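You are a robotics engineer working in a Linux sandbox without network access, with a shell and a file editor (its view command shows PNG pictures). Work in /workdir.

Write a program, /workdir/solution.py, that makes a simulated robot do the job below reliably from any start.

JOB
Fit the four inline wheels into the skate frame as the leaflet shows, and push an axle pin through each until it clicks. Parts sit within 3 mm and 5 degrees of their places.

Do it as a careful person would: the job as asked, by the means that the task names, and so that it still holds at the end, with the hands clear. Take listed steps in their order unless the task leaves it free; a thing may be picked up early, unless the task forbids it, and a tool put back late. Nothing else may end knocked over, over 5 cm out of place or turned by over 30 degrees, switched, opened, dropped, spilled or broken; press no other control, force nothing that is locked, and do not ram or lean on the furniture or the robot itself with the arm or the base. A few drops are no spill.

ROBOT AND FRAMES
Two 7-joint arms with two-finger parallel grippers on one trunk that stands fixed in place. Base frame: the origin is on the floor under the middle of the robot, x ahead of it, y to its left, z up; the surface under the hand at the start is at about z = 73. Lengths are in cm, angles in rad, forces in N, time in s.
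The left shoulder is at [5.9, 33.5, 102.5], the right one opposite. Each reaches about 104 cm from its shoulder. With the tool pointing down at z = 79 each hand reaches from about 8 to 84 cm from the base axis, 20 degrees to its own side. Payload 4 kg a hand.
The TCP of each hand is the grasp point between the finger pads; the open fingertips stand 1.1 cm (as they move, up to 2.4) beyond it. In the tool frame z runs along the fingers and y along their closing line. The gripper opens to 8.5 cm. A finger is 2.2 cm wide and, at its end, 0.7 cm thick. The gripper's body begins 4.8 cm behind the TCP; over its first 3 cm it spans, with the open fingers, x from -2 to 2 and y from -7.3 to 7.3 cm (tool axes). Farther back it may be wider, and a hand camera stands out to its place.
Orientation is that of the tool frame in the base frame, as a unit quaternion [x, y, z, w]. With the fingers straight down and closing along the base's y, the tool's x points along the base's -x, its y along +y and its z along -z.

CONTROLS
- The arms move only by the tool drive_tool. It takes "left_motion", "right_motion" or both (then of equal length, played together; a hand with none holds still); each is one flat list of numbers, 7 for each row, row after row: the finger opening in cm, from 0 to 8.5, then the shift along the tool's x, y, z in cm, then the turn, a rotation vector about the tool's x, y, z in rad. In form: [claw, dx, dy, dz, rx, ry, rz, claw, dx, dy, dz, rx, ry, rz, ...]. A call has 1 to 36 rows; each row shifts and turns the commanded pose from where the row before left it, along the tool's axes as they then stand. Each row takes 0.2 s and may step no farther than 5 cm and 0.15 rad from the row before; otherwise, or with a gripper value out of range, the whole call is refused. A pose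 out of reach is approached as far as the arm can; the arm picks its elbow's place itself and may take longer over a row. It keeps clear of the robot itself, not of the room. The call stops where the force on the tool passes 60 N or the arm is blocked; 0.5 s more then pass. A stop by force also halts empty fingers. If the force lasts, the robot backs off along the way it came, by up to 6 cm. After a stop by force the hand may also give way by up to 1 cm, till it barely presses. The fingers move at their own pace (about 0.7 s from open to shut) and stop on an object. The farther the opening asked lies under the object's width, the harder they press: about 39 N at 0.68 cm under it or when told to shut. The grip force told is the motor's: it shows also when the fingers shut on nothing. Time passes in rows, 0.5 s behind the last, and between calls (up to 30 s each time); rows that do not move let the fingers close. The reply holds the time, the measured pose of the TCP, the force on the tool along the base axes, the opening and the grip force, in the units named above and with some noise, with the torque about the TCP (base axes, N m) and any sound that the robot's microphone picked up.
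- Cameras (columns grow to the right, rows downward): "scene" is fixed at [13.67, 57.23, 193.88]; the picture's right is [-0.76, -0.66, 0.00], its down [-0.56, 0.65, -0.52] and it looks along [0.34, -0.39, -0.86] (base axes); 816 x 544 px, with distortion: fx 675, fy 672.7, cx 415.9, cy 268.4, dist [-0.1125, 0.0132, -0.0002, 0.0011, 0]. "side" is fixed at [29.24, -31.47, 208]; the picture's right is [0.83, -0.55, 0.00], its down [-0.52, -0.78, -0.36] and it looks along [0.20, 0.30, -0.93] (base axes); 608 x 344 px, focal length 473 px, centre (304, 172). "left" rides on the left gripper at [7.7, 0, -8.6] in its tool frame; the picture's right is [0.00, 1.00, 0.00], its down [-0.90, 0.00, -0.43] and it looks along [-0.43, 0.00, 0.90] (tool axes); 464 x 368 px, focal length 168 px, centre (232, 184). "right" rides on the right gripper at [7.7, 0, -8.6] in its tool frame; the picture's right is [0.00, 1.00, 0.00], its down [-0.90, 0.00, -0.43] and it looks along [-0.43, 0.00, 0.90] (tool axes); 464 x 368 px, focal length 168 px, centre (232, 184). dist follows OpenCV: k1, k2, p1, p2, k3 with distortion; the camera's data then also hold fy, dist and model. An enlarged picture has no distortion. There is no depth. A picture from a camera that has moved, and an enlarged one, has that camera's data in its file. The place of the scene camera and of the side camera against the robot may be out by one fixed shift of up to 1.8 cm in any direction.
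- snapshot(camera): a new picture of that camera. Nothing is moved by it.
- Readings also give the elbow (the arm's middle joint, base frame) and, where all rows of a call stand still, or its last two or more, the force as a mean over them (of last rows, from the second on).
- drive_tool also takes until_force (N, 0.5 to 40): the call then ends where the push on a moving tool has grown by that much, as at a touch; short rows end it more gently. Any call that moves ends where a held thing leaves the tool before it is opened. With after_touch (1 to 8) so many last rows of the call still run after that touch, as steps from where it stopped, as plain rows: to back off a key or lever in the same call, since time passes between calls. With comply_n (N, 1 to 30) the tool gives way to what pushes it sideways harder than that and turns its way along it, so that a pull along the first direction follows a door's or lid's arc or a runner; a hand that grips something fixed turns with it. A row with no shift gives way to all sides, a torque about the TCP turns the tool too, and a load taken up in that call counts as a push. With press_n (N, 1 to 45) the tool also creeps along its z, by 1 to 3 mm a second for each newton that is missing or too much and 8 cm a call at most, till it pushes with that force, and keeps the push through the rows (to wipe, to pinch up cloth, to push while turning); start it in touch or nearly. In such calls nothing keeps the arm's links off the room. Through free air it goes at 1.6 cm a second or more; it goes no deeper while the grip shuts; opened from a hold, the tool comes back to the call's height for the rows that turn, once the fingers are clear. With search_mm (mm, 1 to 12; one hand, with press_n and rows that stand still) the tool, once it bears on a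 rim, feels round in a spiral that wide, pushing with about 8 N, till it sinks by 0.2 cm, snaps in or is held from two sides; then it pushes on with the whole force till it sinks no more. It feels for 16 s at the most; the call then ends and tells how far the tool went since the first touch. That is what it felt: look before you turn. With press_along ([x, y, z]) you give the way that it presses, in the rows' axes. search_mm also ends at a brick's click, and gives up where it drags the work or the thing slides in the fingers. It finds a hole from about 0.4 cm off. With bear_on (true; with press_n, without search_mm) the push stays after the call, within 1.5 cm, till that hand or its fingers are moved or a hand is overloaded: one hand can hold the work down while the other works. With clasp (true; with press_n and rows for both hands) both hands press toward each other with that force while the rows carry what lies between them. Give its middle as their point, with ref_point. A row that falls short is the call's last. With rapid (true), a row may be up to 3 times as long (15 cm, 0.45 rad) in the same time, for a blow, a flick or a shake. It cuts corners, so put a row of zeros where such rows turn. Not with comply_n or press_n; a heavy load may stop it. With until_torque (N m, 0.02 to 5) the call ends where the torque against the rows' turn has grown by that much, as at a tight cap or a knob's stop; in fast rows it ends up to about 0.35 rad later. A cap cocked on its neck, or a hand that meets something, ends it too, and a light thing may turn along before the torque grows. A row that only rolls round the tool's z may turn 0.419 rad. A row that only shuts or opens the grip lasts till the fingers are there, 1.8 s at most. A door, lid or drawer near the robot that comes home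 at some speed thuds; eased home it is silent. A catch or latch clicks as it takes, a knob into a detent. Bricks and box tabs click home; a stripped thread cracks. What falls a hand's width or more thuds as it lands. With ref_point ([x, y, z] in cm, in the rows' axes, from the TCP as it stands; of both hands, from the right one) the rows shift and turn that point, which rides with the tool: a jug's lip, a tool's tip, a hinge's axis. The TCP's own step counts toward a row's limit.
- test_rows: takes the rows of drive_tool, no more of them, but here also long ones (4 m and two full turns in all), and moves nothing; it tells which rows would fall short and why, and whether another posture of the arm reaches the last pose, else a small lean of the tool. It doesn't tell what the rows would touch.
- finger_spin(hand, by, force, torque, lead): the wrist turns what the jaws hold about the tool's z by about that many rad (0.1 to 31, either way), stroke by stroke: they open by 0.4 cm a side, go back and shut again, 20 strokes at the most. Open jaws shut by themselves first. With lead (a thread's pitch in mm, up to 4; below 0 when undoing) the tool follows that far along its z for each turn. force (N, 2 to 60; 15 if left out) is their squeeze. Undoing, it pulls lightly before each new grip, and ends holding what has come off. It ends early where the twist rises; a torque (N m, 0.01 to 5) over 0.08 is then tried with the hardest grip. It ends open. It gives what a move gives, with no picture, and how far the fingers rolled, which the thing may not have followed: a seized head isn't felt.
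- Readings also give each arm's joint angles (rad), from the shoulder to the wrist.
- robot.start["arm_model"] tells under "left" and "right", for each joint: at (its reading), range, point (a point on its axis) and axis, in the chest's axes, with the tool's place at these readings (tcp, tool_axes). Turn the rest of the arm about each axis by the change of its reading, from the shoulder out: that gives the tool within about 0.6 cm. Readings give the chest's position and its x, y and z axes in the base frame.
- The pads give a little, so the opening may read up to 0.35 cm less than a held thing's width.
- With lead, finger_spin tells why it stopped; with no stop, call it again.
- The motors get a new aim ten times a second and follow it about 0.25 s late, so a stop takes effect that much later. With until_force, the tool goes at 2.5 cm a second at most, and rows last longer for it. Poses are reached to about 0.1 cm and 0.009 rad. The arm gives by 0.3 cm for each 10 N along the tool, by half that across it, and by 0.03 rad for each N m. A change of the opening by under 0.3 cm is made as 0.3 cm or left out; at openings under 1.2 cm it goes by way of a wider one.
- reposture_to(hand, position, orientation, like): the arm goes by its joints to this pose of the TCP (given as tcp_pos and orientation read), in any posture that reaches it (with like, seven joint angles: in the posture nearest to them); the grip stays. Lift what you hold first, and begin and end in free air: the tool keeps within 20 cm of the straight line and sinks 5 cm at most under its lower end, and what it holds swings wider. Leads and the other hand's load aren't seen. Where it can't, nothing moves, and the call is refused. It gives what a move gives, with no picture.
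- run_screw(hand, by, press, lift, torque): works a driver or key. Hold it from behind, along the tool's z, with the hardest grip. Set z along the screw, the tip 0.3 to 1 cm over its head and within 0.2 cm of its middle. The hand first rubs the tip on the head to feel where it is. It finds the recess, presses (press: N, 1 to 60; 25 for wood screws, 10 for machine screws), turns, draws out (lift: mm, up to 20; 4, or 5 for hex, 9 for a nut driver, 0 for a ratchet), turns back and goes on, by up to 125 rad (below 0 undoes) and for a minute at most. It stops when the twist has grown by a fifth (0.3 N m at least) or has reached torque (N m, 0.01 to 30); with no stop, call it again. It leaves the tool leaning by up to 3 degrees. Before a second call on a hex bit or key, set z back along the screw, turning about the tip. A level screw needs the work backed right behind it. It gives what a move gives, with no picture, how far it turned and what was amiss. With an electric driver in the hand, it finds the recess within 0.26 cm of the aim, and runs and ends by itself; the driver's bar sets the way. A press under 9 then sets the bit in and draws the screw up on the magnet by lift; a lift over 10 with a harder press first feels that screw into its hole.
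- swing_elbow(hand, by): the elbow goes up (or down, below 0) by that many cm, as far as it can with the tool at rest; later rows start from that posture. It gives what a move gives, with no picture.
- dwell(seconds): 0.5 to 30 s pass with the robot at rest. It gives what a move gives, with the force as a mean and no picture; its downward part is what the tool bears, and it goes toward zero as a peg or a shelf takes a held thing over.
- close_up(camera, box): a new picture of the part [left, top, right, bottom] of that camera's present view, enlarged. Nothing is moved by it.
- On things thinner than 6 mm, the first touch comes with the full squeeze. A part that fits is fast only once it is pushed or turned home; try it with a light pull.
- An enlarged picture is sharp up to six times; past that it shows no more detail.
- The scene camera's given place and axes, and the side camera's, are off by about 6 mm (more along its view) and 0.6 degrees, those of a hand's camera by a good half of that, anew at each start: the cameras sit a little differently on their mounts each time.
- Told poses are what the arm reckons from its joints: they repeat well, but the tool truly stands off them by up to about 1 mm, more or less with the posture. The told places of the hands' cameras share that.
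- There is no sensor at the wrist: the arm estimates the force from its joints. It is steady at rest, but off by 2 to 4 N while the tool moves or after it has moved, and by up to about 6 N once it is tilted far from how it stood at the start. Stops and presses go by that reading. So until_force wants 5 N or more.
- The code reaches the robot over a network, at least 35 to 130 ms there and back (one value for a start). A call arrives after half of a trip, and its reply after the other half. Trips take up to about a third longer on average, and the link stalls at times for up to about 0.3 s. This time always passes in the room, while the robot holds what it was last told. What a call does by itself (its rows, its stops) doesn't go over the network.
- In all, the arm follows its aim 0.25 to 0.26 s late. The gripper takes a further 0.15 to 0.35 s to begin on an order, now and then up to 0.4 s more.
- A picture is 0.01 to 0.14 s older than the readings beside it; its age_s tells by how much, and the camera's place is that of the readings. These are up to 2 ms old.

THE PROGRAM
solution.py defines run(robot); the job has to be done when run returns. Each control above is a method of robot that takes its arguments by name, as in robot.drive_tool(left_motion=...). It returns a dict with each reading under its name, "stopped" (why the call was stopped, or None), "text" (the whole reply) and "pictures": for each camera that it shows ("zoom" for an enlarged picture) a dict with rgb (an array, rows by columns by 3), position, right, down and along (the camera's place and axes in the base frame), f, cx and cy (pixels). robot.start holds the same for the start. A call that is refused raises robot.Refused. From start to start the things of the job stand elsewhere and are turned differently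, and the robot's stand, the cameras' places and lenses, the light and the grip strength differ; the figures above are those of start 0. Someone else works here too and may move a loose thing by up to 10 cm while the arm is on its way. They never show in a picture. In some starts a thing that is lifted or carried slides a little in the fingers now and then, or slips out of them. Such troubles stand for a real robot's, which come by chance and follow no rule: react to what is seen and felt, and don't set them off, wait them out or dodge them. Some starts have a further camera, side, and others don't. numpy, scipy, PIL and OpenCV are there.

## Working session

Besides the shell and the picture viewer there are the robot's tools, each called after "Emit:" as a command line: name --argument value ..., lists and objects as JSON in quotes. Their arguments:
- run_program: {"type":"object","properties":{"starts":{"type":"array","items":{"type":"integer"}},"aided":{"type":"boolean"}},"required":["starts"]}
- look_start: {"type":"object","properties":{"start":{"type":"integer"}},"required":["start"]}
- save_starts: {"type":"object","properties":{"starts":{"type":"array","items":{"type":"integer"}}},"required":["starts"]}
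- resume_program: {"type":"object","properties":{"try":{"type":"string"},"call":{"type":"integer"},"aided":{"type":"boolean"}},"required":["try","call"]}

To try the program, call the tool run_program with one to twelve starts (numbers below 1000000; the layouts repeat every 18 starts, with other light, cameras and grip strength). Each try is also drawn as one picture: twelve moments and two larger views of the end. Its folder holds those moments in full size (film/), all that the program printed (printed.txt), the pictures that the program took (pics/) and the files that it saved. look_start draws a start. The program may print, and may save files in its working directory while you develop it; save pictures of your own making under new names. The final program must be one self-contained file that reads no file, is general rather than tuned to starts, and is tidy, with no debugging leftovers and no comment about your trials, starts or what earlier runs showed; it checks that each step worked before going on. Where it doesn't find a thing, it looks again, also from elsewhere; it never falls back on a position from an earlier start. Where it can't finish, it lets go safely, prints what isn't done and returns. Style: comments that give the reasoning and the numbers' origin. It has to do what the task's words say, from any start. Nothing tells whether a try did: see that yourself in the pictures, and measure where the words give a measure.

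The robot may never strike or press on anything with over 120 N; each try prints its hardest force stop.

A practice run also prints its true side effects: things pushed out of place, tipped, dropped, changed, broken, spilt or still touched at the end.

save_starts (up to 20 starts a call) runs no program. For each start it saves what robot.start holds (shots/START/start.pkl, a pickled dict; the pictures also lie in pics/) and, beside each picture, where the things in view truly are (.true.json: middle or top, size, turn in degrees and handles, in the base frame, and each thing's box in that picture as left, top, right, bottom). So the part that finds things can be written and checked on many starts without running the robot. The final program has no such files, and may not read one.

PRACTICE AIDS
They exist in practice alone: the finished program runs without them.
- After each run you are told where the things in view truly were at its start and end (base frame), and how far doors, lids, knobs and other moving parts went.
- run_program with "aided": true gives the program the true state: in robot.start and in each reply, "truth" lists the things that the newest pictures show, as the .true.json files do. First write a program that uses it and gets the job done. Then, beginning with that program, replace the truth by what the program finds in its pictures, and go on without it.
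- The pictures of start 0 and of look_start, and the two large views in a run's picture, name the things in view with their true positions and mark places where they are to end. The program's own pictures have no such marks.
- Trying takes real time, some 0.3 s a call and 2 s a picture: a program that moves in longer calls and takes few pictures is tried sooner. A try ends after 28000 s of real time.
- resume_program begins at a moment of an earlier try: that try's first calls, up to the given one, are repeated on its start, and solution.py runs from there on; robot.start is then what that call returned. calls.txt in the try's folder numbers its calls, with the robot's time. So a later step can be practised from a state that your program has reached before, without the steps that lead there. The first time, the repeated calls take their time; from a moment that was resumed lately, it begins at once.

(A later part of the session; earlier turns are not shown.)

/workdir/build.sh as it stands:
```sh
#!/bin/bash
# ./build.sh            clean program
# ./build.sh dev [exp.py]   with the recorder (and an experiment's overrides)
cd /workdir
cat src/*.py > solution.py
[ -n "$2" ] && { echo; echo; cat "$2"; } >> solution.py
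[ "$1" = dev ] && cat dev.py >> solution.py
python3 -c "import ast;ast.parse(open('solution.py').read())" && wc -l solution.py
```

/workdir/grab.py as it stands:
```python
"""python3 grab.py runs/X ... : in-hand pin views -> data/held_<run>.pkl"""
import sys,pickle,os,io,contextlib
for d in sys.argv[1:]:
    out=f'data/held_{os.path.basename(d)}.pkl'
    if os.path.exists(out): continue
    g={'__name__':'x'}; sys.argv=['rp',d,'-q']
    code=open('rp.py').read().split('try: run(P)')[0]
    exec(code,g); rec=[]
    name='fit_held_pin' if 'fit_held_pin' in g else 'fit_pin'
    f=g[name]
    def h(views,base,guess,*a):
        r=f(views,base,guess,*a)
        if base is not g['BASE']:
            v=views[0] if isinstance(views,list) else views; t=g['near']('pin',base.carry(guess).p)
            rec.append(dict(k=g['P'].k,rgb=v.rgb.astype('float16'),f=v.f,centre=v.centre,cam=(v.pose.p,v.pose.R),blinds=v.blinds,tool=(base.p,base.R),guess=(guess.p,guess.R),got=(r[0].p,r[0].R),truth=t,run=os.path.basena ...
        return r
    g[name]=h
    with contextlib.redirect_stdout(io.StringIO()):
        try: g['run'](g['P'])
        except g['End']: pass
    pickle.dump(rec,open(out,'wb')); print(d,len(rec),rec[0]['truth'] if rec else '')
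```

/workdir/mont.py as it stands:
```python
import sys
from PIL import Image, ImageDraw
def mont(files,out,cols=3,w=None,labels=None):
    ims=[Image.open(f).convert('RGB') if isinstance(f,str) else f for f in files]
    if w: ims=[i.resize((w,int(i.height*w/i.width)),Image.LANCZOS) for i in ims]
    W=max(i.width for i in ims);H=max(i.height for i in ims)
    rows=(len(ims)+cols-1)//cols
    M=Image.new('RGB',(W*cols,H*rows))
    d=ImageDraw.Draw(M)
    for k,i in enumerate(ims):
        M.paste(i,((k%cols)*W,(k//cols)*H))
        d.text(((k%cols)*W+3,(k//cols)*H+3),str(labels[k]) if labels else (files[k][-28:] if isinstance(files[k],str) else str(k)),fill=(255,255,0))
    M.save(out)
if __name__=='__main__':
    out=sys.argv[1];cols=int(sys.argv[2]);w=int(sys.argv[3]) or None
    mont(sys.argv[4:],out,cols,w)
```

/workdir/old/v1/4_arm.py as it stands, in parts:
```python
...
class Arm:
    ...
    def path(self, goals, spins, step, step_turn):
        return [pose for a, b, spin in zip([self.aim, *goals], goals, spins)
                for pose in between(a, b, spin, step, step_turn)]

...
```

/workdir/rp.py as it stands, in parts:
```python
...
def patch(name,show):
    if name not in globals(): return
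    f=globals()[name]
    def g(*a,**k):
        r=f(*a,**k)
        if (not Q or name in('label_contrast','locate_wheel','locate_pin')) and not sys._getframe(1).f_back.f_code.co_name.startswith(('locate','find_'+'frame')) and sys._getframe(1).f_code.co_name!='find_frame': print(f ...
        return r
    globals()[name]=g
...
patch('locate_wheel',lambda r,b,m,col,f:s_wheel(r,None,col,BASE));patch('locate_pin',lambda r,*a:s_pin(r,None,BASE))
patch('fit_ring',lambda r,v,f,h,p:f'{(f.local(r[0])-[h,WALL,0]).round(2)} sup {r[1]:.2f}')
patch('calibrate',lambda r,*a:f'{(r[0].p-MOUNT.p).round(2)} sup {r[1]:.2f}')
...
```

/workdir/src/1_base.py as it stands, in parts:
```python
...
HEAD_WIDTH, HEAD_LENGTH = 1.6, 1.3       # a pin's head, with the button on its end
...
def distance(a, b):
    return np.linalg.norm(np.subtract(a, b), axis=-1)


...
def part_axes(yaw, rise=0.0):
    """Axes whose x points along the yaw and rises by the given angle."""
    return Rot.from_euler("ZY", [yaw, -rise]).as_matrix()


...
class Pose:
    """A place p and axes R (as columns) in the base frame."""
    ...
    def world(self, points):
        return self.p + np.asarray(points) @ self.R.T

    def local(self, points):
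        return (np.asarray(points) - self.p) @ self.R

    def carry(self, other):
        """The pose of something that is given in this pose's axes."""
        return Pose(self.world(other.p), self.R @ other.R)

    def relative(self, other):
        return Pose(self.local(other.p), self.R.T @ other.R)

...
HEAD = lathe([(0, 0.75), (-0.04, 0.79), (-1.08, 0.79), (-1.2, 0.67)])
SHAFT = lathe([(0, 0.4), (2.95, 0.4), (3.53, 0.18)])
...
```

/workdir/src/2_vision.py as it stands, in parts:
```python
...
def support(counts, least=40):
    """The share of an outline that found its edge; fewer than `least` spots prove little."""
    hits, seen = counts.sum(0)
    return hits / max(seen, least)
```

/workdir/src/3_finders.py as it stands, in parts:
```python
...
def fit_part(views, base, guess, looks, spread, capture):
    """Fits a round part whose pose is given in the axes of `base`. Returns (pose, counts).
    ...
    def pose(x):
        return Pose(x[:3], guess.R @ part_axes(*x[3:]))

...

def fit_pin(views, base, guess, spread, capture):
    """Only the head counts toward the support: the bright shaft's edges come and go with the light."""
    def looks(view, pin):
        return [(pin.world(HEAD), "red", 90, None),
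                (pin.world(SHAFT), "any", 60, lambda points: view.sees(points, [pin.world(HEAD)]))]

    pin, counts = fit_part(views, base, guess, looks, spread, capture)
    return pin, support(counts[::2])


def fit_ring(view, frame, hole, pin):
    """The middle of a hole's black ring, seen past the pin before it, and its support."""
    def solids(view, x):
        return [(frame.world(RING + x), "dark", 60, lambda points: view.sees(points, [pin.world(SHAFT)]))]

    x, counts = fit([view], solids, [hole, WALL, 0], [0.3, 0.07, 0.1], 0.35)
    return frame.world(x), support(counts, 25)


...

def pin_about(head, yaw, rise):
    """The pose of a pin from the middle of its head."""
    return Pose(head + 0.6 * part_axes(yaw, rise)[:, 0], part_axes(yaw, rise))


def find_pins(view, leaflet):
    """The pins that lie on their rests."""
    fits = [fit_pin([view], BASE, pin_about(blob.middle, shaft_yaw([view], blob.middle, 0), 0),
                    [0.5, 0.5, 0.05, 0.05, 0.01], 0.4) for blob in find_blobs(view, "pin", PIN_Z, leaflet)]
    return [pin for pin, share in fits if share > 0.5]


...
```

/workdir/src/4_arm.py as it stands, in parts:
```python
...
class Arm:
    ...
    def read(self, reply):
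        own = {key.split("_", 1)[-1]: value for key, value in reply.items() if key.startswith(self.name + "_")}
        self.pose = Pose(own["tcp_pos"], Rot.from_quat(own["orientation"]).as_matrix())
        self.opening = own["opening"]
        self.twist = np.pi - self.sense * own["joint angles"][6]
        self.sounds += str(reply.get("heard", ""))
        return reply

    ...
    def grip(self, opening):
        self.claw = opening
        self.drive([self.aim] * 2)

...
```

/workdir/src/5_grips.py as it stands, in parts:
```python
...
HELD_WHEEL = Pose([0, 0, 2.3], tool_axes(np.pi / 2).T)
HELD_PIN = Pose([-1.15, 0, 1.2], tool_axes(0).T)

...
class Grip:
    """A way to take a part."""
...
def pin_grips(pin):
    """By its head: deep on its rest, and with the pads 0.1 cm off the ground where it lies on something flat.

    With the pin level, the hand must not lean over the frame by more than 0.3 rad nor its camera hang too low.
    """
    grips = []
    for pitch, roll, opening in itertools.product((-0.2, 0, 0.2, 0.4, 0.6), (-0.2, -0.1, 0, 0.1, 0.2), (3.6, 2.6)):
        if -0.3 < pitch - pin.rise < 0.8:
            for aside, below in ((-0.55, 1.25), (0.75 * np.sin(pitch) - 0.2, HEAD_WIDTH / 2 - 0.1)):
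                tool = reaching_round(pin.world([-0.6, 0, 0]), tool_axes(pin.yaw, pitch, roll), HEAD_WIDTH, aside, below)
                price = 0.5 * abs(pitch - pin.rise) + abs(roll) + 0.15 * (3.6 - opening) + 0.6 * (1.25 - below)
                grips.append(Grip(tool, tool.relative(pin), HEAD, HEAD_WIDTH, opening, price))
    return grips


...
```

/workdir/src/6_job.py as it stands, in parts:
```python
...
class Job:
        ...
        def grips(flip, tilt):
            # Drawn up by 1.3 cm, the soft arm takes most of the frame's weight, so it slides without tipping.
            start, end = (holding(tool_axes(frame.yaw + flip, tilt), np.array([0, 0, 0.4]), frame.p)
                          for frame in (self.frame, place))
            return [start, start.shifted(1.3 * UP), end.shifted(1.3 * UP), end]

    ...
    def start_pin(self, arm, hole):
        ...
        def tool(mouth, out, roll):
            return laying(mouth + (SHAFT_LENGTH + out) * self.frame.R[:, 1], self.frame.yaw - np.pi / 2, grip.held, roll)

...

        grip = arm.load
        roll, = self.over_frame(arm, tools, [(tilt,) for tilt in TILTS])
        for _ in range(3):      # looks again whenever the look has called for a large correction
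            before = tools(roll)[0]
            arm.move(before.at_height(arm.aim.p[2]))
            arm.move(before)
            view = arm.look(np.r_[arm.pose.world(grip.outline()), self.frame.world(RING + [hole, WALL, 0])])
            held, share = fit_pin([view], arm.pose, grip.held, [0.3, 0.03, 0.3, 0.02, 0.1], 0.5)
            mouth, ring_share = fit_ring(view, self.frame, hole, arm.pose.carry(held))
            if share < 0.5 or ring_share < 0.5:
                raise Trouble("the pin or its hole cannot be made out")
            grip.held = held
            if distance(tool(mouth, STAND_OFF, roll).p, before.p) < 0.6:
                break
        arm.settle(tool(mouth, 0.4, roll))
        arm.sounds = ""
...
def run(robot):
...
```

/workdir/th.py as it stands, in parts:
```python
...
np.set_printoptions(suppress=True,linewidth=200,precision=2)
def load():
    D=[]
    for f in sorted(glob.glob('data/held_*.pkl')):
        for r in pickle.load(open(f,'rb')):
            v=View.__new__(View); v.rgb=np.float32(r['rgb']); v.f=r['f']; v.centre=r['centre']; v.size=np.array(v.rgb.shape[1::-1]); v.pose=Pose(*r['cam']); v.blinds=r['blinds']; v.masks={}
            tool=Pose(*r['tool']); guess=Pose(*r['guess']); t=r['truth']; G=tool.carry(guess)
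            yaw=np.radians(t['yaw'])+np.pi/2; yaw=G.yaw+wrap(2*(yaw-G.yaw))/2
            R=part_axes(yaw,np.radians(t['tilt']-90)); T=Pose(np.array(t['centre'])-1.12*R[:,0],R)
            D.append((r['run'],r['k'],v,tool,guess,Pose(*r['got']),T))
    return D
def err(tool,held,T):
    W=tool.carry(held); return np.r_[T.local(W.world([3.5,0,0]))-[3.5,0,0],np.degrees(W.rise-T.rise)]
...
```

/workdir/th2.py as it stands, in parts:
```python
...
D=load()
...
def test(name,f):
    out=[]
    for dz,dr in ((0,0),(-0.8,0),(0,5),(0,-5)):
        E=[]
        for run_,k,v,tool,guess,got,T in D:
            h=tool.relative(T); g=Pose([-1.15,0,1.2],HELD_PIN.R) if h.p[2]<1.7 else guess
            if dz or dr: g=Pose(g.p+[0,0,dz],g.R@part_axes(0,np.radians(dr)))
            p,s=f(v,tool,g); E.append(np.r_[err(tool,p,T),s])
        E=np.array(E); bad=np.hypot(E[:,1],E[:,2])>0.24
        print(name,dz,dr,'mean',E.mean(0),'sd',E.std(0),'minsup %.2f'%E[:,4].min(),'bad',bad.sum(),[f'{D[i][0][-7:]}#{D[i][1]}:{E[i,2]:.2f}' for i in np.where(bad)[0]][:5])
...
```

```bash
cd /workdir && python3 - <<'E'
p='src/3_finders.py'; s=open(p).read()
s=s.replace('''def fit_pin(views''','''def pin_about(head, yaw, rise):
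    """The pose of a pin from the middle of its head."""
    return Pose(head + 0.6 * part_axes(yaw, rise)[:, 0], part_axes(yaw, rise))


def fit_pin(views''',1)
i=s.rindex('def pin_about'); j=s.index('def find_pins')
s=s[:i]+s[j:]
s=s.replace('''def fit_ring(''','''def fit_held_pin(view, tool, guess):
    """A pin in tool axes, and its support. The pads keep it in their middle plane, but it may slide and swing there.

    The pads mirror the head's sides and the wall mirrors the shaft, so the head's ends tell how far
    it has slid, and the tip how far it has swung.
    """
    def head(view, pin):
        return [(pin.world(HEAD), "red", 90, lambda points: abs(pin.local(points)[:, 1]) < 0.65)]

    def head_and_tip(view, pin):
        return head(view, pin) + [(pin.world(SHAFT), "any", 200, lambda points: pin.local(points)[:, 0] > 2.9)]

    slid, _ = fit_part([view], tool, guess, head, [0.003, 0.003, 0.5, 0.002, 0.002], 0.8)
    fits = [fit_part([view], tool, slid.carry(pin_about(np.array([-0.6, 0, 0]), 0, swing)), head_and_tip,
                     [0.05, 0.003, 0.3, 0.002, 0.03], 0.3) for swing in (0, -0.09, 0.09)]
    pin, counts = max(fits, key=lambda found: found[1][:, 0].sum() - 20 * distance(found[0].R[:, 0], guess.R[:, 0]))
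    return pin, support(counts[:1], 30)


def fit_ring(''',1)
open(p,'w').write(s)
p='src/5_grips.py'; s=open(p).read()
s=s.replace('''                grips.append(Grip(tool, tool.relative(pin), HEAD, HEAD_WIDTH, opening, price))''',
'''                held = Pose(tool.local(pin.p) * [1, 0, 1], HELD_PIN.R @ part_axes(0, pin.rise - pitch))
                grips.append(Grip(tool, held, HEAD, HEAD_WIDTH, opening, price))''')
s=s.replace("HELD_PIN = Pose([-1.15, 0, 1.2]","HELD_PIN = Pose([-1.15, 0, 1.2]")
open(p,'w').write(s)
p='src/6_job.py'; s=open(p).read()
s=s.replace("held, share = fit_pin([view], arm.pose, grip.held, [0.3, 0.03, 0.3, 0.02, 0.1], 0.5)","held, share = fit_held_pin(view, arm.pose, grip.held)")
open(p,'w').write(s)
s=open('rp.py').read()
s=s.replace("patch('fit_ring'","patch('fit_held_pin',s_pin)\npatch('fit_ring'",1)
open('rp.py','w').write(s)
E
python3 - <<'E'
import sys; sys.path.insert(0,'/workdir')
from th2 import *
test('new',fit_held_pin)
E
./build.sh dev
```

```text
new 0 0 mean [-0.07 -0.02  0.04 -0.19  0.95] sd [0.04 0.05 0.07 0.36 0.05] minsup 0.82 bad 0 []
new -0.8 0 mean [-0.07 -0.02  0.04 -0.19  0.95] sd [0.04 0.05 0.07 0.36 0.05] minsup 0.82 bad 0 []
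new 0 5 mean [-0.07 -0.02  0.04 -0.11  0.95] sd [0.04 0.05 0.07 0.41 0.05] minsup 0.81 bad 0 []
new 0 -5 mean [-0.07 -0.02  0.04 -0.27  0.95] sd [0.04 0.05 0.07 0.37 0.05] minsup 0.82 bad 0 []
1515 solution.py
```

Emit:
run_program --starts '[12,13,14,15,16,17]' --aided true

```text
start 12: the program ran to its end; ended at 444 s after 282 calls; force stops 0; side effects: none; picture: runs/025_start12/film.png
truly, at the start (base frame, cm): skate frame middle [72.0, -5.5, 77.4], turned 75.0 degrees; orange inline wheel middle [70.7, 26.7, 77.4], turned -88.0 degrees; teal inline wheel middle [61.1, 26.4, 77.4], turned -88.0 degrees; teal inline wheel middle [71.0, 16.3, 77.4], turned -88.0 degrees; orange inline wheel middle [61.4, 16.0, 77.4], turned -88.0 degrees; axle pin middle [65.9, -30.6, 75.3], turned -105.0 degrees; axle pin middle [64.7, -35.3, 75.3], turned -105.0 degrees; axle pin middle [63.5, -39.9, 75.3], turned -105.0 degrees; axle pin middle [62.3, -44.6, 75.3], turned -105.0 degrees; axle pin board middle [63.0, -37.3, 74.2], turned -105.0 degrees; skate wheel board middle [66.0, 21.3, 74.1], turned -88.0 degrees
truly, at the end (base frame, cm): skate frame middle [62.6, -5.5, 77.4], turned 75.0 degrees; orange inline wheel middle [65.5, 5.3, 80.6], turned -105.0 degrees; teal inline wheel middle [63.6, -1.9, 80.6], turned -105.0 degrees; teal inline wheel middle [61.6, -9.2, 80.6], turned -105.0 degrees; orange inline wheel middle [59.7, -16.4, 80.6], turned -106.0 degrees; axle pin middle [60.1, -16.5, 80.7], turned 75.0 degrees; axle pin middle [62.1, -9.3, 80.6], turned 75.0 degrees; axle pin middle [64.1, -2.1, 80.6], turned 75.0 degrees; axle pin middle [66.0, 5.2, 80.6], turned 75.0 degrees; axle pin board middle [63.0, -37.3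, 74.2], turned -105.0 degrees
All four wheels are in the frame and all four pins have clicked home.
calls 282 pictures 74

start 13: the program ran to its end; ended at 414 s after 291 calls; force stops 0; side effects: none; picture: runs/025_start13/film.png
truly, at the start (base frame, cm): skate frame middle [54.5, -7.3, 77.4], turned -52.0 degrees; orange inline wheel middle [58.1, 25.0, 77.4], turned -89.0 degrees; teal inline wheel middle [48.5, 24.7, 77.4], turned -89.0 degrees; teal inline wheel middle [58.3, 14.6, 77.4], turned -89.0 degrees; orange inline wheel middle [48.7, 14.3, 77.4], turned -89.0 degrees; axle pin middle [61.6, -27.1, 75.3], turned -88.0 degrees; axle pin middle [61.7, -31.9, 75.3], turned -88.0 degrees; axle pin middle [61.9, -36.7, 75.3], turned -88.0 degrees; axle pin middle [62.0, -41.5, 75.3], turned -88.0 degrees; skate wheel board middle [53.4, 19.6, 74.1], turned -89.0 degrees; axle pin board middle [60.7, -34.3, 74.2], turned -88.0 degrees; skate leaflet middle [89.1, 4.5, 86.3], turned -100.0 degrees
truly, at the end (base frame, cm): skate frame middle [54.6, -7.3, 77.4], turned -52.0 degrees; orange inline wheel middle [61.5, -16.1, 80.6], turned -52.0 degrees; teal inline wheel middle [52.3, -4.3, 80.6], turned -52.0 degrees; teal inline wheel middle [56.9, -10.2, 80.6], turned -52.0 degrees; orange inline wheel middle [47.7, 1.6, 80.6], turned -52.0 degrees; axle pin middle [47.3, 1.3, 80.7], turned -52.0 degrees; axle pin middle [51.9, -4.6, 80.6], turned -52.0 degrees; axle pin middle [56.5, -10.5, 80.6], turned -52.0 degrees; axle pin middle [61.1, -16.4, 80.6], turned -52.0 degrees; axle pin board middle [60.1, -34.3, 74.2], turned -84.0 degrees
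Trouble: the pin stuck at the mouth of its hole.
Trouble: the pin stuck at the mouth of its hole.
All four wheels are in the frame and all four pins have clicked home.
calls 291 pictures 76

start 14: the program ran to its end; ended at 463 s after 338 calls; force stops 0; side effects: none; picture: runs/025_start14/film.png
truly, at the start (base frame, cm): skate frame middle [50.0, 9.7, 77.4], turned -109.0 degrees; orange inline wheel middle [56.8, 43.7, 77.4], turned -85.0 degrees; teal inline wheel middle [47.2, 42.9, 77.4], turned -85.0 degrees; teal inline wheel middle [57.7, 33.4, 77.4], turned -85.0 degrees; orange inline wheel middle [48.1, 32.5, 77.4], turned -85.0 degrees; axle pin middle [55.6, -18.4, 75.3], turned -89.0 degrees; axle pin middle [55.7, -23.2, 75.3], turned -89.0 degrees; axle pin middle [55.8, -28.0, 75.3], turned -89.0 degrees; axle pin middle [55.9, -32.7, 75.3], turned -89.0 degrees; skate wheel board middle [52.5, 38.1, 74.1], turned -85.0 degrees; axle pin board middle [54.6, -25.6, 74.2], turned -89.0 degrees
truly, at the end (base frame, cm): skate frame middle [50.0, 9.7, 77.4], turned -109.0 degrees; orange inline wheel middle [46.4, -1.0, 80.6], turned -109.0 degrees; teal inline wheel middle [51.2, 13.2, 80.6], turned -109.0 degrees; teal inline wheel middle [48.8, 6.1, 80.6], turned -109.0 degrees; orange inline wheel middle [53.6, 20.4, 80.6], turned -108.0 degrees; axle pin middle [50.7, 13.4, 80.6], turned -109.0 degrees; axle pin middle [53.1, 20.5, 80.7], turned -108.0 degrees; axle pin middle [48.3, 6.3, 80.6], turned -109.0 degrees; axle pin middle [45.9, -0.8, 80.6], turned -109.0 degrees; skate wheel board middle [52.4, 38.1, 74.1], turned -85.0 degrees; axle pin board middle [54.6, -25.6, 74.2], turned -89.0 degrees
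Trouble: the part has slipped out of the left hand.
Trouble: the wheel stuck above its seat.
Trouble: the part has slipped out of the left hand.
Trouble: the pin stuck at the mouth of its hole.
All four wheels are in the frame and all four pins have clicked home.
calls 338 pictures 90

start 15: the program ran to its end; ended at 393 s after 281 calls; force stops 0; side effects: none; picture: runs/025_start15/film.png
truly, at the start (base frame, cm): skate frame middle [63.0, 16.0, 77.4], turned -176.0 degrees; orange inline wheel middle [62.3, 41.5, 77.4], turned -98.0 degrees; teal inline wheel middle [52.8, 42.8, 77.4], turned -98.0 degrees; teal inline wheel middle [60.9, 31.2, 77.4], turned -98.0 degrees; orange inline wheel middle [51.4, 32.5, 77.4], turned -98.0 degrees; axle pin middle [65.4, -15.5, 75.3], turned -84.0 degrees; axle pin middle [65.9, -20.3, 75.3], turned -84.0 degrees; axle pin middle [66.4, -25.1, 75.3], turned -84.0 degrees; axle pin middle [66.9, -29.9, 75.3], turned -84.0 degrees; skate wheel board middle [56.8, 37.0, 74.1], turned -98.0 degrees; axle pin board middle [65.0, -22.8, 74.2], turned -84.0 degrees
truly, at the end (base frame, cm): skate frame middle [57.1, 9.8, 77.4], turned -159.0 degrees; orange inline wheel middle [46.6, 5.8, 80.6], turned -159.0 degrees; teal inline wheel middle [60.6, 11.1, 80.6], turned -159.0 degrees; teal inline wheel middle [53.6, 8.5, 80.6], turned -159.0 degrees; orange inline wheel middle [67.6, 13.8, 80.6], turned -159.0 degrees; axle pin middle [53.4, 8.9, 80.6], turned -159.0 degrees; axle pin middle [46.4, 6.3, 80.6], turned -159.0 degrees; axle pin middle [67.4, 14.3, 80.7], turned -159.0 degrees; axle pin middle [60.4, 11.6, 80.6], turned -159.0 degrees; skate wheel board middle [56.8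, 37.0, 74.1], turned -98.0 degrees
All four wheels are in the frame and all four pins have clicked home.
calls 281 pictures 74

start 16: the program ran to its end; ended at 437 s after 298 calls; force stops 0; side effects: none; picture: runs/025_start16/film.png
truly, at the start (base frame, cm): skate frame middle [62.4, 16.4, 77.4], turned -127.0 degrees; orange inline wheel middle [58.1, 49.5, 77.4], turned -87.0 degrees; teal inline wheel middle [48.5, 49.0, 77.4], turned -87.0 degrees; teal inline wheel middle [58.6, 39.1, 77.4], turned -87.0 degrees; orange inline wheel middle [49.1, 38.6, 77.4], turned -87.0 degrees; axle pin middle [59.0, -11.9, 75.3], turned -102.0 degrees; axle pin middle [58.0, -16.6, 75.3], turned -102.0 degrees; axle pin middle [57.0, -21.3, 75.3], turned -102.0 degrees; axle pin middle [56.0, -26.0, 75.3], turned -102.0 degrees; skate wheel board middle [53.6, 44.0, 74.1], turned -87.0 degrees; axle pin board middle [56.4, -18.7, 74.2], turned -102.0 degrees
truly, at the end (base frame, cm): skate frame middle [56.8, 14.4, 77.4], turned -125.0 degrees; orange inline wheel middle [50.3, 5.2, 80.6], turned -125.0 degrees; teal inline wheel middle [58.9, 17.4, 80.6], turned -125.0 degrees; teal inline wheel middle [54.6, 11.3, 80.6], turned -125.0 degrees; orange inline wheel middle [63.3, 23.5, 80.6], turned -125.0 degrees; axle pin middle [49.9, 5.5, 80.6], turned -125.0 degrees; axle pin middle [54.2, 11.6, 80.6], turned -125.0 degrees; axle pin middle [58.5, 17.7, 80.7], turned -125.0 degrees; axle pin middle [62.8, 23.8, 80.7], turned -125.0 degrees; skate wheel board middle [53.5, 44.0, 74.1], turned -87.0 degrees
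All four wheels are in the frame and all four pins have clicked home.
calls 298 pictures 78

start 17: the program ran to its end; ended at 420 s after 288 calls; force stops 0; side effects: none; picture: runs/025_start17/film.png
truly, at the start (base frame, cm): skate frame middle [63.6, 3.8, 77.4], turned 78.0 degrees; orange inline wheel middle [64.1, 38.8, 77.4], turned -89.0 degrees; teal inline wheel middle [54.5, 38.7, 77.4], turned -89.0 degrees; teal inline wheel middle [64.2, 28.4, 77.4], turned -89.0 degrees; orange inline wheel middle [54.6, 28.3, 77.4], turned -89.0 degrees; axle pin middle [68.5, -17.9, 75.3], turned -111.0 degrees; axle pin middle [66.8, -22.4, 75.3], turned -111.0 degrees; axle pin middle [65.1, -26.8, 75.3], turned -111.0 degrees; axle pin middle [63.3, -31.3, 75.3], turned -111.0 degrees; skate wheel board middle [59.3, 33.5, 74.1], turned -89.0 degrees; axle pin board middle [64.8, -24.2, 74.2], turned -111.0 degrees
truly, at the end (base frame, cm): skate frame middle [60.4, 2.4, 77.4], turned 70.0 degrees; orange inline wheel middle [64.3, 13.0, 80.6], turned -110.0 degrees; teal inline wheel middle [59.1, -1.1, 80.6], turned -110.0 degrees; teal inline wheel middle [61.7, 5.9, 80.6], turned -110.0 degrees; orange inline wheel middle [56.6, -8.2, 80.6], turned -110.0 degrees; axle pin middle [64.7, 12.8, 80.6], turned 70.0 degrees; axle pin middle [62.2, 5.8, 80.6], turned 70.0 degrees; axle pin middle [59.6, -1.3, 80.7], turned 70.0 degrees; axle pin middle [57.1, -8.3, 80.7], turned 70.0 degrees; skate wheel board middle [59.2, 33.5, 74.1], turned -90.0 degrees
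All four wheels are in the frame and all four pins have clicked home.
calls 288 pictures 76
```

```bash
cd /workdir; python3 rp.py runs/025_start13 -p 2>&1 | sed -n '/mount_pin/,$p' | cut -c1-150 | grep -v "fit_frame\|style" | head -60; mkdir -p v/s13; cp v/rp/* v/s13/
```

```text
== mount_pin (-11.25,) #127 t144.6
  #134 fit_pin [ 60.83 -41.41  75.32] [8.9 0. ] sup 0.86 | err [-0.09  0.26  0.02] 6.9 rise 0.0 tilt 90
  #137 fit_pin [ 60.8  -41.42  75.32] [ 9.2 -1. ] sup 0.87 | err [-0.12  0.27 -0.  ] 7.2 rise -1.0 tilt 90
  #139 t169.6 right [59.77, -41.6, 76.54] F[1.9, -0.9, -1.0] o3.56 g0.1 rows10 8  
  #147 fit_held_pin [-1.2   0.    1.43] [-180.     9.4] sup 0.98 | err [ 0.02 -0.02 -0.44] 2.3 rise -10.0 tilt 91
  #147 fit_ring [-0.04 -0.12 -0.06] sup 0.92
  #149 t182.7 right [56.33, -20.13, 81.7] F[1.0, 0.8, -0.7] o1.56 g43.6 rows8 8 stopped in row 4 (right hand): the force on the tool changed by as muc
Trouble: the pin stuck at the mouth of its hole.
== mount_pin (-11.25,) #151 t185.9
  #157 fit_held_pin [-1.1  0.   1.2] [-179.9   -3.2] sup 0.84 | err [-0.15  0.04 -0.  ] -0.7 rise 13.0 tilt 103
  #157 fit_ring [-0.05 -0.15 -0.07] sup 1.00
  #159 t194.8 right [57.95, -18.84, 81.88] F[2.8, -0.4, -1.9] o1.56 g43.8 rows9 8 stopped in row 9 (right hand): the force on the tool changed by as m
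  #165 gap 1.71
  #168 t208.8 right [59.99, -17.27, 82.65] F[1.0, -1.3, 0.3] o7.84 g0.0 rows13 8  
  #170 t213.7 right [60.75, -16.63, 83.2] F[2.5, 1.5, 2.2] o4.64 g23.2 rows12   snap
  #175 gap -0.03
== mount_pin (-3.75,) #175 t223.0
  #179 fit_pin [ 60.31 -36.76  75.33] [ 6.5 -0.8] sup 0.87 | err [-0.14  0.08  0.01] 0.5 rise -0.8 tilt 90
  #182 fit_pin [ 60.27 -36.8   75.37] [ 5.2 -0.7] sup 0.91 | err [-0.18  0.01  0.06] -0.8 rise -0.7 tilt 90
  #184 t238.4 right [59.12, -36.94, 76.6] F[1.2, -2.5, -0.7] o3.56 g0.0 rows10 8  
  #192 fit_held_pin [-1.18  0.    1.29] [179.7  -0.2] sup 0.98 | err [-0.17 -0.04 -0.  ] -0.7 rise 0.7 tilt 91
  #192 fit_ring [-0.   -0.08 -0.04] sup 1.00
  #194 t251.9 right [53.04, -13.52, 81.82] F[0.0, -1.6, -1.4] o1.59 g43.6 rows8 8 stopped in row 7 (right hand): the force on the tool changed by as m
  #200 gap 2.21
  #202 t264.4 right [55.29, -11.46, 82.57] F[0.5, -1.7, -1.5] o8.53 g0.0 rows13 8  
  #204 t269.3 right [56.27, -10.71, 83.28] F[1.7, 0.1, 2.4] o4.52 g17.7 rows12   snap
  #209 gap -0.02
== mount_pin (3.75,) #209 t278.2
  #213 fit_pin [ 59.86 -32.01  75.32] [ 5.6 -0.6] sup 0.87 | err [-0.19  0.02  0.01] -0.4 rise -0.6 tilt 90
  #216 fit_pin [ 59.82 -31.98  75.37] [ 5.8 -0.1] sup 0.89 | err [-0.23  0.05  0.07] -0.2 rise -0.1 tilt 90
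  #218 t293.5 right [58.67, -32.06, 76.58] F[0.7, -1.7, 0.6] o3.64 g0.1 rows10 8  
  #226 fit_held_pin [-1.18 -0.    1.24] [-179.7    0.5] sup 1.00 | err [-0.19 -0.    0.09] 0.8 rise -0.3 tilt 90
  #226 fit_ring [-0.01 -0.09 -0.01] sup 1.00
  #228 t307.5 right [48.47, -7.56, 81.88] F[-0.2, -2.7, 0.0] o1.56 g43.6 rows9 8 stopped in row 8 (right hand): the force on the tool changed by as mu
  #234 gap 2.18
  #237 t321.4 right [50.71, -5.47, 82.58] F[0.7, -0.8, -0.4] o8.53 g0.2 rows13 8  
  #239 t326.9 right [51.62, -4.79, 83.26] F[-1.3, 0.0, 4.4] o4.52 g18.6 rows12   snap
  #244 gap 0.01
== mount_pin (11.25,) #244 t336.2
  #248 fit_pin [ 59.44 -27.19  75.31] [ 5.6 -0.6] sup 0.87 | err [-0.12  0.03 -0.  ] -0.4 rise -0.6 tilt 90
  #250 fit_pin [ 59.43 -27.18  75.36] [ 5.6 -0. ] sup 0.90 | err [-0.12  0.03  0.06] -0.4 rise -0.0 tilt 90
  #252 t353.5 right [58.27, -27.27, 76.57] F[-2.6, -1.8, -0.3] o3.64 g0.0 rows10 8  
  #260 fit_held_pin [-1.16 -0.01  1.25] [-179.7    0.9] sup 1.00 | err [-0.16  0.01  0.02] -0.1 rise -0.4 tilt 90
  #260 fit_ring [ 0.03 -0.15 -0.05] sup 1.00
  #263 t368.5 right [43.25, -1.44, 81.75] F[-0.2, 1.8, -1.9] o1.56 g43.7 rows9 8 stopped in row 7 (right hand): the force on the tool changed by as mu
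Trouble: the pin stuck at the mouth of its hole.
== mount_pin (11.25,) #265 t372.1
  #271 fit_held_pin [-1.17 -0.01  1.24] [-179.6   -0.5] sup 1.00 | err [-0.19 -0.01  0.01] 0.3 rise 1.5 tilt 92
  #271 fit_ring [ 0.08 -0.12 -0.09] sup 1.00
  #274 t381.7 right [43.52, -1.21, 81.77] F[1.7, -2.2, -1.5] o1.56 g43.9 rows9 8 stopped in row 8 (right hand): the force on the tool changed by as mu
  #280 gap 2.22
  #282 t394.5 right [46.01, 0.37, 82.49] F[0.5, -2.8, 0.5] o8.53 g0.1 rows13 8  
  #285 t405.2 right [47.05, 1.15, 83.23] F[2.4, 0.9, 2.5] o4.48 g44.0 rows2   snap
  #289 gap 0.01
All four wheels are in the frame and all four pins have clicked home.
```

```bash
cd /workdir && python3 rp.py runs/025_start14 -p 2>&1 | sed -n '/mount_wheel/,$p' | cut -c1-150 | grep -v "fit_frame" > v/o.txt; grep -B12 -A12 "wheel stuck" v/o.txt; echo ...; grep -B5 -A6 "pin stuck" v/o.txt
```

```text
== mount_wheel (-3.75,) #89 t107.2
  #93 style [252.   0.] span 54.2 twist 4.05
  #96 style [138.   0.] span 53.3 twist 2.27
  #97 locate_wheel teal [57.58 33.32 77.45] [ 5.2 -2.6] sup 0.69 | err [-0.12 -0.08  0.05] 0.2 tilt 90
  #99 style (2.4, np.float64(5.4), 0.0, array([ 0., -0.,  0.])) span 53.7 twist 1.65
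  #101 fit_wheel teal [57.67 33.35 77.41] [ 5.7 -0.2] sup 0.99 | err [-0.03 -0.05  0.01] 0.7 tilt 90
  #103 fit_wheel teal [57.69 33.35 77.41] [ 5.7 -0.3] sup 0.98 | err [-0.01 -0.05  0.01] 0.7 tilt 90
  #105 t125.3 left [57.51, 33.22, 79.71] F[0.0, 0.5, 0.8] o5.41 g0.1 rows14 8  
  #109 style [180.   0.] span 54.2 twist 1.86
  #111 fit_wheel teal [-0.04  0.02  2.24] [-90.1   1.3] sup 0.68 | err [ 0.03 -0.06  0.1 ] 0.1 tilt 89
  #113 style [180.   0.] span 53.6 twist 1.86
  #115 t137.7 left [48.82, 6.07, 86.64] F[-0.2, 0.1, 0.4] o2.4 g38.6 rows12 8 stopped in row 7 (left hand): the force on the tool changed by as much a
Trouble: the wheel stuck above its seat.
== mount_wheel (-3.75,) #116 t139.2
  #118 style [180.   0.] span 54.3 twist 1.87
  #120 fit_wheel teal [-0.03  0.02  2.24] [-90.1   1.2] sup 0.68 | err [ 0.03 -0.01  0.07] 0.5 tilt 89
  #122 style [180.   0.] span 53.7 twist 1.87
  #126 t149.3 left [48.75, 6.18, 84.26] F[0.7, 0.2, -0.3] o2.4 g39.2 rows12 8  
  #130 style [180.   0.] span 53.7 twist 1.88
  #132 fit_wheel teal [ 0.1  -0.12 -0.15] [-0.2  1.6] sup 1.00 | err [-0.05  0.08 -0.22] 0.0 tilt 90
== mount_wheel (3.75,) #132 t153.3
  #134 style (2.4, np.float64(5.3), 0.0, array([ 0., -0.,  0.])) span 45.3 twist 1.42
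  #136 fit_wheel teal [47.2  42.9  77.28] [ 5.3 -0.1] sup 0.99 | err [-0.   -0.   -0.12] 0.3 tilt 90
  #140 fit_wheel teal [47.24 42.89 77.33] [4.9 0.9] sup 0.98 | err [ 0.04 -0.01 -0.07] -0.1 tilt 90
  #143 t168.8 left [47.43, 42.87, 79.55] F[1.0, 0.5, 1.2] o5.38 g0.1 rows14 8  
...
  #299 t402.1 right [53.22, -23.15, 76.67] F[-0.1, -0.3, 1.6] o3.55 g0.1 rows10 8  
  #303 style [4.] span 69.3 twist 4.86
  #307 fit_held_pin [-1.26  0.    1.25] [180.  -1.] sup 0.95 | err [-0.26  0.02  0.15] 0.4 rise 0.3 tilt 90
  #307 fit_ring [ 0.06 -0.01 -0.04] sup 1.00
  #311 t418.7 right [47.88, 22.25, 81.96] F[-1.1, -0.1, 0.9] o1.57 g39.0 rows9 8 stopped in row 6 (right hand): the force on the tool changed by as mu
Trouble: the pin stuck at the mouth of its hole.
== mount_pin (11.25,) #313 t422.1
  #315 style [4.] span 69.4 twist 4.87
  #319 fit_held_pin [-1.27  0.    1.24] [180.   -2.6] sup 0.91 | err [-0.23 -0.    0.08] -0.4 rise 1.9 tilt 92
  #319 fit_ring [ 0.02 -0.05 -0.05] sup 1.00
  #321 t430.0 right [48.81, 21.94, 81.96] F[-8.0, -0.2, 2.7] o1.57 g39.6 rows8 8  
  #325 style [180.  -8.] span 67.7 twist 3.41
```

```bash
cd /workdir && python3 mont.py v/m.png 3 560 v/s13/134.png v/s13/137.png v/s13/147.png v/s13/260.png v/rp/307.png v/rp/111.png; python3 rp.py runs/025_start14 -m 2>&1 | sed -n '/#109 style/,/#126/p' | cut -c1-150
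```

```text
  #109 style [180.   0.] span 54.2 twist 1.86
  #110 fit_frame [50.06  9.65 80.53] 71.3 sup 1.00 moved [-0.05 -0.1  -0.07] | err [-0.03 -0.07] 0.3 label ok
  #111 fit_wheel teal [-0.04  0.02  2.24] [-90.1   1.3] sup 0.68 | err [ 0.03 -0.06  0.1 ] 0.1 tilt 89
  #113 t133.8 left [48.91, 6.08, 91.37] F[-0.5, 0.7, -0.2] o2.4 g38.6 rows3   
  #113 style [180.   0.] span 53.6 twist 1.86
  #114 t135.8 left [48.86, 6.04, 88.07] F[1.4, -0.9, 0.0] o2.4 g38.8 rows6   
  #115 t137.7 left [48.82, 6.07, 86.64] F[-0.2, 0.1, 0.4] o2.4 g38.6 rows12 8 stopped in row 7 (left hand): the force on the tool changed by as much a
Trouble: the wheel stuck above its seat.
  #116 t139.2 left [48.88, 6.05, 91.32] F[1.2, 1.2, -0.8] o2.4 g38.7 rows5   
== mount_wheel (-3.75,) #116 t139.2
  #118 t140.5 left [48.93, 6.05, 91.31] F[0.0, 1.0, -1.7] o2.4 g38.8 rows3   
  #118 style [180.   0.] span 54.3 twist 1.87
  #119 fit_frame [50.05  9.68 80.53] 71.1 sup 1.00 moved [0.02 0.02 0.  ] | err [-0.   -0.05] 0.1 label ok
  #120 fit_wheel teal [-0.03  0.02  2.24] [-90.1   1.2] sup 0.68 | err [ 0.03 -0.01  0.07] 0.5 tilt 89
  #122 t142.2 left [48.9, 6.06, 91.28] F[0.5, 0.8, -1.0] o2.4 g38.7 rows3   
  #122 style [180.   0.] span 53.7 twist 1.87
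  #123 t143.9 left [48.87, 6.14, 87.96] F[1.2, 0.6, 0.3] o2.4 g38.2 rows6   
  #124 t145.1 left [48.8, 6.0, 88.15] F[1.4, 0.2, 0.3] o2.4 g39.2 rows3   
  #125 t146.3 left [48.76, 6.1, 88.02] F[-0.3, 0.1, -0.8] o2.4 g38.4 rows3   
  #126 t149.3 left [48.75, 6.18, 84.26] F[0.7, 0.2, -0.3] o2.4 g39.2 rows12 8  
```

View /workdir/v/m.png

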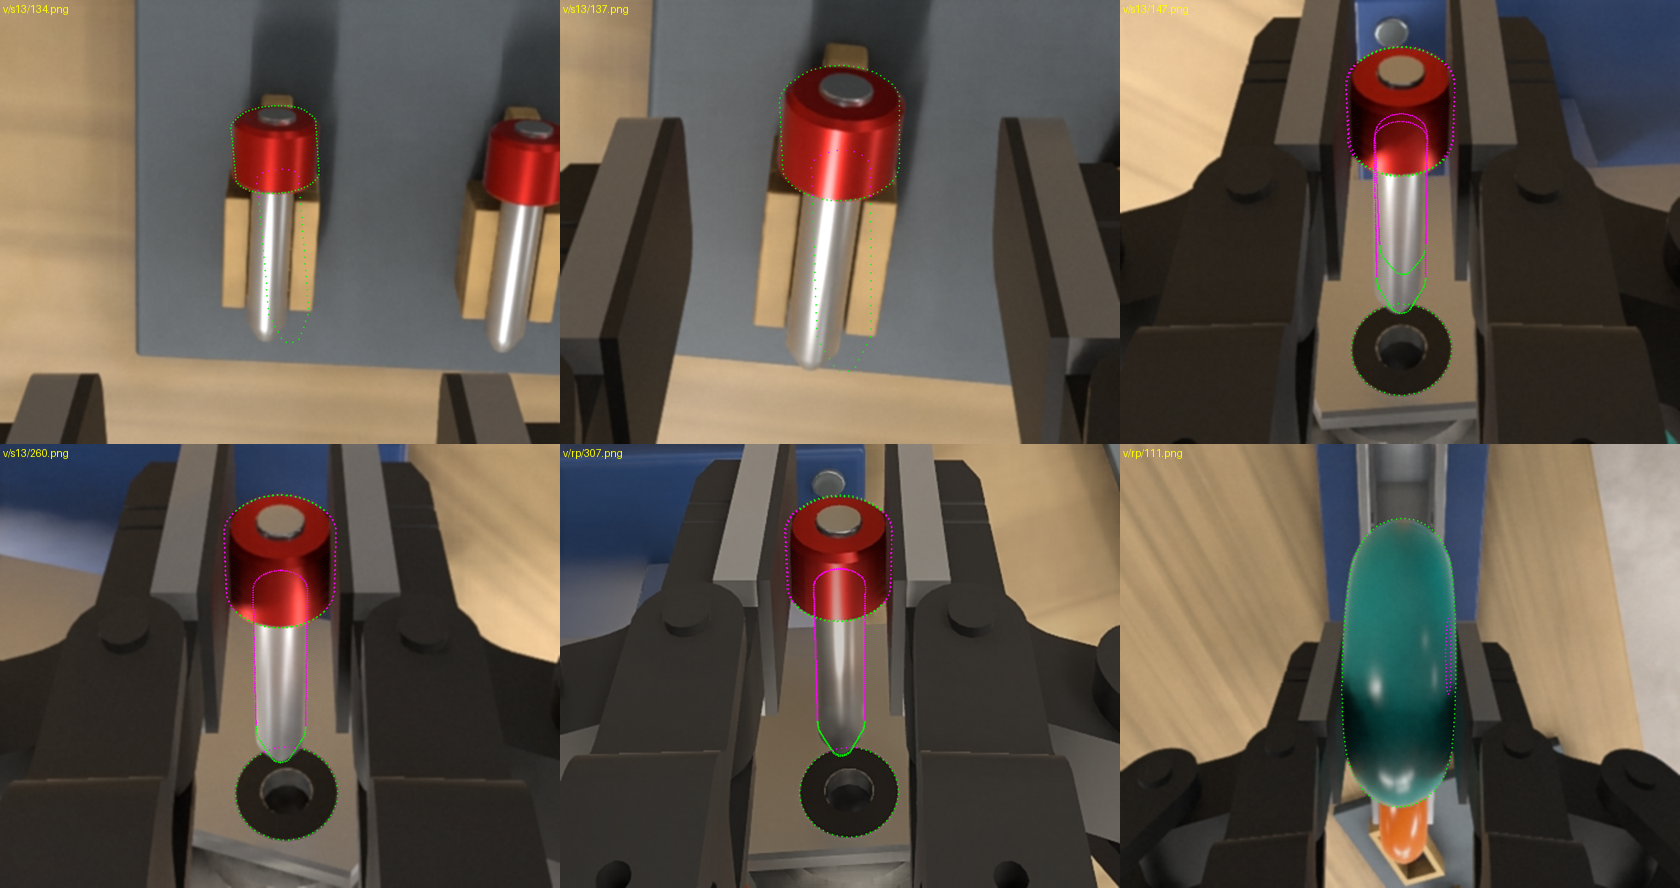

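```bash
cd /workdir
cat > grab.py <<'E'
"""python3 grab.py runs/X ... : pin views -> data/held_<run>.pkl, data/loose_<run>.pkl"""
import sys,pickle,os,io,contextlib
for d in sys.argv[1:]:
    b=os.path.basename(d)
    g={'__name__':'x'}; sys.argv=['rp',d,'-q']
    exec(open('rp.py').read().split('try: run(P)')[0],g); rec=[]; loose=[]
    def hook(name):
        f=g[name]
        def h(views,base,guess,*a):
            r=f(views,base,guess,*a); who=sys._getframe(1).f_code.co_name
            if who in('take','start_pin'):
                v=views[0] if isinstance(views,list) else views; t=g['near']('pin',base.carry(guess).p)
                (loose if who=='take' else rec).append(dict(k=g['P'].k,rgb=v.rgb.astype('float16'),f=v.f,centre=v.centre,cam=(v.pose.p,v.pose.R),blinds=v.blinds,tool=(base.p,base.R),guess=(guess.p,guess.R),got=(r[0].p,r[0].R),truth=t,run=b))
            return r
        g[name]=h
    for n in('fit_held_pin','fit_pin'):
        if n in g: hook(n)
    fr=g['fit_ring']
    def ring(*a):
        r=fr(*a); rec[-1]['mouth']=r[0]; return r
    g['fit_ring']=ring
    with contextlib.redirect_stdout(io.StringIO()):
        try: g['run'](g['P'])
        except g['End']: pass
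    pickle.dump(rec,open(f'data/held_{b}.pkl','wb')); pickle.dump(loose,open(f'data/loose_{b}.pkl','wb')); print(b,len(rec),len(loose),end='; ')
E
(python3 grab.py runs/022_start{0,3,9,6} runs/024_start2 runs/025_start1{2,3,4} & python3 grab.py runs/024_start{5,6,8,10,11} runs/025_start1{5,6,7}; wait) 2>&1 | cut -c1-400
python3 - <<'E'
s=open('/workdir/th.py').read()
s=s.replace("def load():","def load(kind='held'):").replace("'data/held_*.pkl'","f'data/{kind}_*.pkl'")
s=s.replace("D.append((r['run']","v.dz=r['mouth'][2]-80.6 if 'mouth' in r else 0\n            D.append((r['run']")
open('/workdir/th.py','w').write(s)
s=open('/workdir/th2.py').read()
s=s.replace("E.append(np.r_[err(tool,p,T),s])","E.append(np.r_[err(tool,p,T)-[0,0,v.dz,0],s])").replace("((0,0),(-0.8,0),(0,5),(0,-5))","((0,0),(-0.8,5),(0,-5))")
open('/workdir/th2.py','w').write(s)
E
cat > th3.py <<'E'
from th2 import *
def fm(view,tool,guess,side=9,sx=0.05,cap=0.3,pen=20,tipx=2.9,n=200,sw=(0,-0.09,0.09),show=False):
    def head(view,pin): return [(pin.world(HEAD),"red",90,lambda p: abs(pin.local(p)[:,1])<side)]
    def looks(view,pin): return head(view,pin)+[(pin.world(SHAFT),"any",n,lambda p:pin.local(p)[:,0]>tipx)]
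    g,_=fit_part([view],tool,guess,head,[0.003,0.003,0.5,0.002,0.002],0.8)
    fits=[fit_part([view],tool,g.carry(pin_about(np.array([-0.6,0,0]),0,r)),looks,[sx,0.003,0.3,0.002,0.03],cap) for r in sw]
    if show: print([(round(float(np.degrees((g.R.T@f[0].R)[2,0])),1),f[1].ravel().tolist()) for f in fits])
    pin,c=max(fits,key=lambda f:f[1][:,0].sum()-pen*np.linalg.norm(f[0].R[:,0]-guess.R[:,0]))
    return pin,support(c[::2],30)
if __name__=='__main__':
  if sys.argv[1]=='a':
    test('ends .05',lambda *a:fm(*a,side=0.65,sw=(0,)))
    test('ends .15',lambda *a:fm(*a,side=0.65,sx=0.15,sw=(0,)))
    test('ends.74 .15',lambda *a:fm(*a,side=0.74,sx=0.15,sw=(0,)))
  else:
    test('all .05',lambda *a:fm(*a,sw=(0,)))
    test('all .15',lambda *a:fm(*a,sx=0.15,sw=(0,)))
    for r,k,v,tool,guess,got,T in D:
        if (r[-2:],k) in(('13',147),('t6',387),('t6',276)): fm(v,tool,HELD_PIN,side=0.65,show=True)
E
(python3 th3.py a & python3 th3.py b; wait) | sort | cut -c1-220
```

```text
024_start5 4 8; 024_start6 7 10; 024_start8 4 8; 024_start10 4 8; 024_start11 4 8; 025_start15 4 8; 025_start16 4 8; 025_start17 4 8; 022_start0 4 8; 022_start3 5 8; 022_start9 4 8; 022_start6 12 20; 024_start2 7 10; 025_start12 4 8; 025_start13 6 8; 025_start14 5 8; 
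[(0.6, [38, 43, 27, 42]), (-12.6, [45, 45, 27, 44]), (0.7, [38, 43, 29, 42])]
[(1.6, [42, 44, 35, 43]), (-4.9, [44, 45, 30, 43]), (1.6, [42, 44, 35, 43])]
[(4.0, [37, 44, 37, 42]), (-6.0, [38, 44, 28, 43]), (4.1, [38, 44, 36, 42])]
all .05 -0.8 5 mean [-0.05 -0.01  0.04  0.54  0.79] sd [0.07 0.05 0.18 1.81 0.08] minsup 0.62 bad 6 ['_start3#297:0.83', '_start6#496:0.53', '_start2#224:0.49', '_start2#268:0.62', '_start6#196:0.45']
all .05 0 -5 mean [-0.04 -0.01 -0.09 -1.12  0.79] sd [0.05 0.07 0.25 2.83 0.07] minsup 0.64 bad 10 ['_start6#280:-0.53', '_start6#387:-0.78', '_start6#423:-0.76', '_start2#303:-0.53', '_start6#276:-0.70']
all .05 0 0 mean [-0.04 -0.01 -0.01 -0.04  0.79] sd [0.05 0.05 0.05 0.39 0.08] minsup 0.63 bad 0 []
all .15 -0.8 5 mean [-0.04 -0.01  0.04  0.66  0.79] sd [0.07 0.05 0.19 1.86 0.08] minsup 0.61 bad 7 ['_start3#259:0.46', '_start3#297:0.85', '_start6#496:0.51', '_start2#224:0.49', '_start2#268:0.62']
all .15 0 -5 mean [-0.02 -0.01 -0.11 -1.06  0.8 ] sd [0.05 0.07 0.27 2.81 0.07] minsup 0.64 bad 10 ['_start6#280:-0.56', '_start6#387:-0.86', '_start6#423:-0.81', '_start2#303:-0.54', '_start6#276:-0.74']
all .15 0 0 mean [-0.03 -0.01 -0.02  0.    0.79] sd [0.05 0.05 0.05 0.38 0.08] minsup 0.64 bad 0 []
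ends .05 -0.8 5 mean [-0.09 -0.01  0.09  0.56  0.95] sd [0.07 0.05 0.19 1.99 0.05] minsup 0.82 bad 8 ['_start3#259:0.51', '_start3#297:0.87', '_start6#496:0.54', '_start9#290:0.62', '_start2#224:0.51']
ends .05 0 -5 mean [-0.07 -0.01 -0.06 -1.24  0.95] sd [0.05 0.07 0.24 2.68 0.05] minsup 0.77 bad 10 ['_start6#280:-0.43', '_start6#387:-0.72', '_start6#423:-0.72', '_start2#303:-0.49', '_start6#276:-0.65']
ends .05 0 0 mean [-0.08 -0.01  0.03 -0.18  0.95] sd [0.05 0.05 0.05 0.43 0.05] minsup 0.82 bad 0 []
ends .15 -0.8 5 mean [-0.09 -0.01  0.09  0.63  0.95] sd [0.07 0.05 0.2  2.02 0.05] minsup 0.80 bad 9 ['_start3#259:0.51', '_start3#297:0.88', '_start6#496:0.53', '_start9#290:0.62', '_start2#224:0.52']
ends .15 0 -5 mean [-0.07 -0.01 -0.07 -1.25  0.95] sd [0.05 0.07 0.26 2.79 0.05] minsup 0.80 bad 10 ['_start6#280:-0.52', '_start6#387:-0.78', '_start6#423:-0.76', '_start2#303:-0.49', '_start6#276:-0.66']
ends .15 0 0 mean [-0.07 -0.01  0.02 -0.17  0.95] sd [0.05 0.05 0.04 0.41 0.05] minsup 0.80 bad 0 []
ends.74 .15 -0.8 5 mean [-0.07 -0.01  0.07  0.53  0.96] sd [0.07 0.05 0.18 1.88 0.04] minsup 0.85 bad 7 ['_start3#259:0.49', '_start3#297:0.87', '_start6#496:0.52', '_start2#224:0.51', '_start2#268:0.63']
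ends.74 .15 0 -5 mean [-0.06 -0.01 -0.07 -1.21  0.96] sd [0.05 0.07 0.25 2.75 0.04] minsup 0.83 bad 10 ['_start6#280:-0.50', '_start6#387:-0.76', '_start6#423:-0.76', '_start2#303:-0.49', '_start6#276:-0.66']
ends.74 .15 0 0 mean [-0.06 -0.01  0.01 -0.14  0.96] sd [0.05 0.05 0.04 0.41 0.04] minsup 0.83 bad 0 []
```

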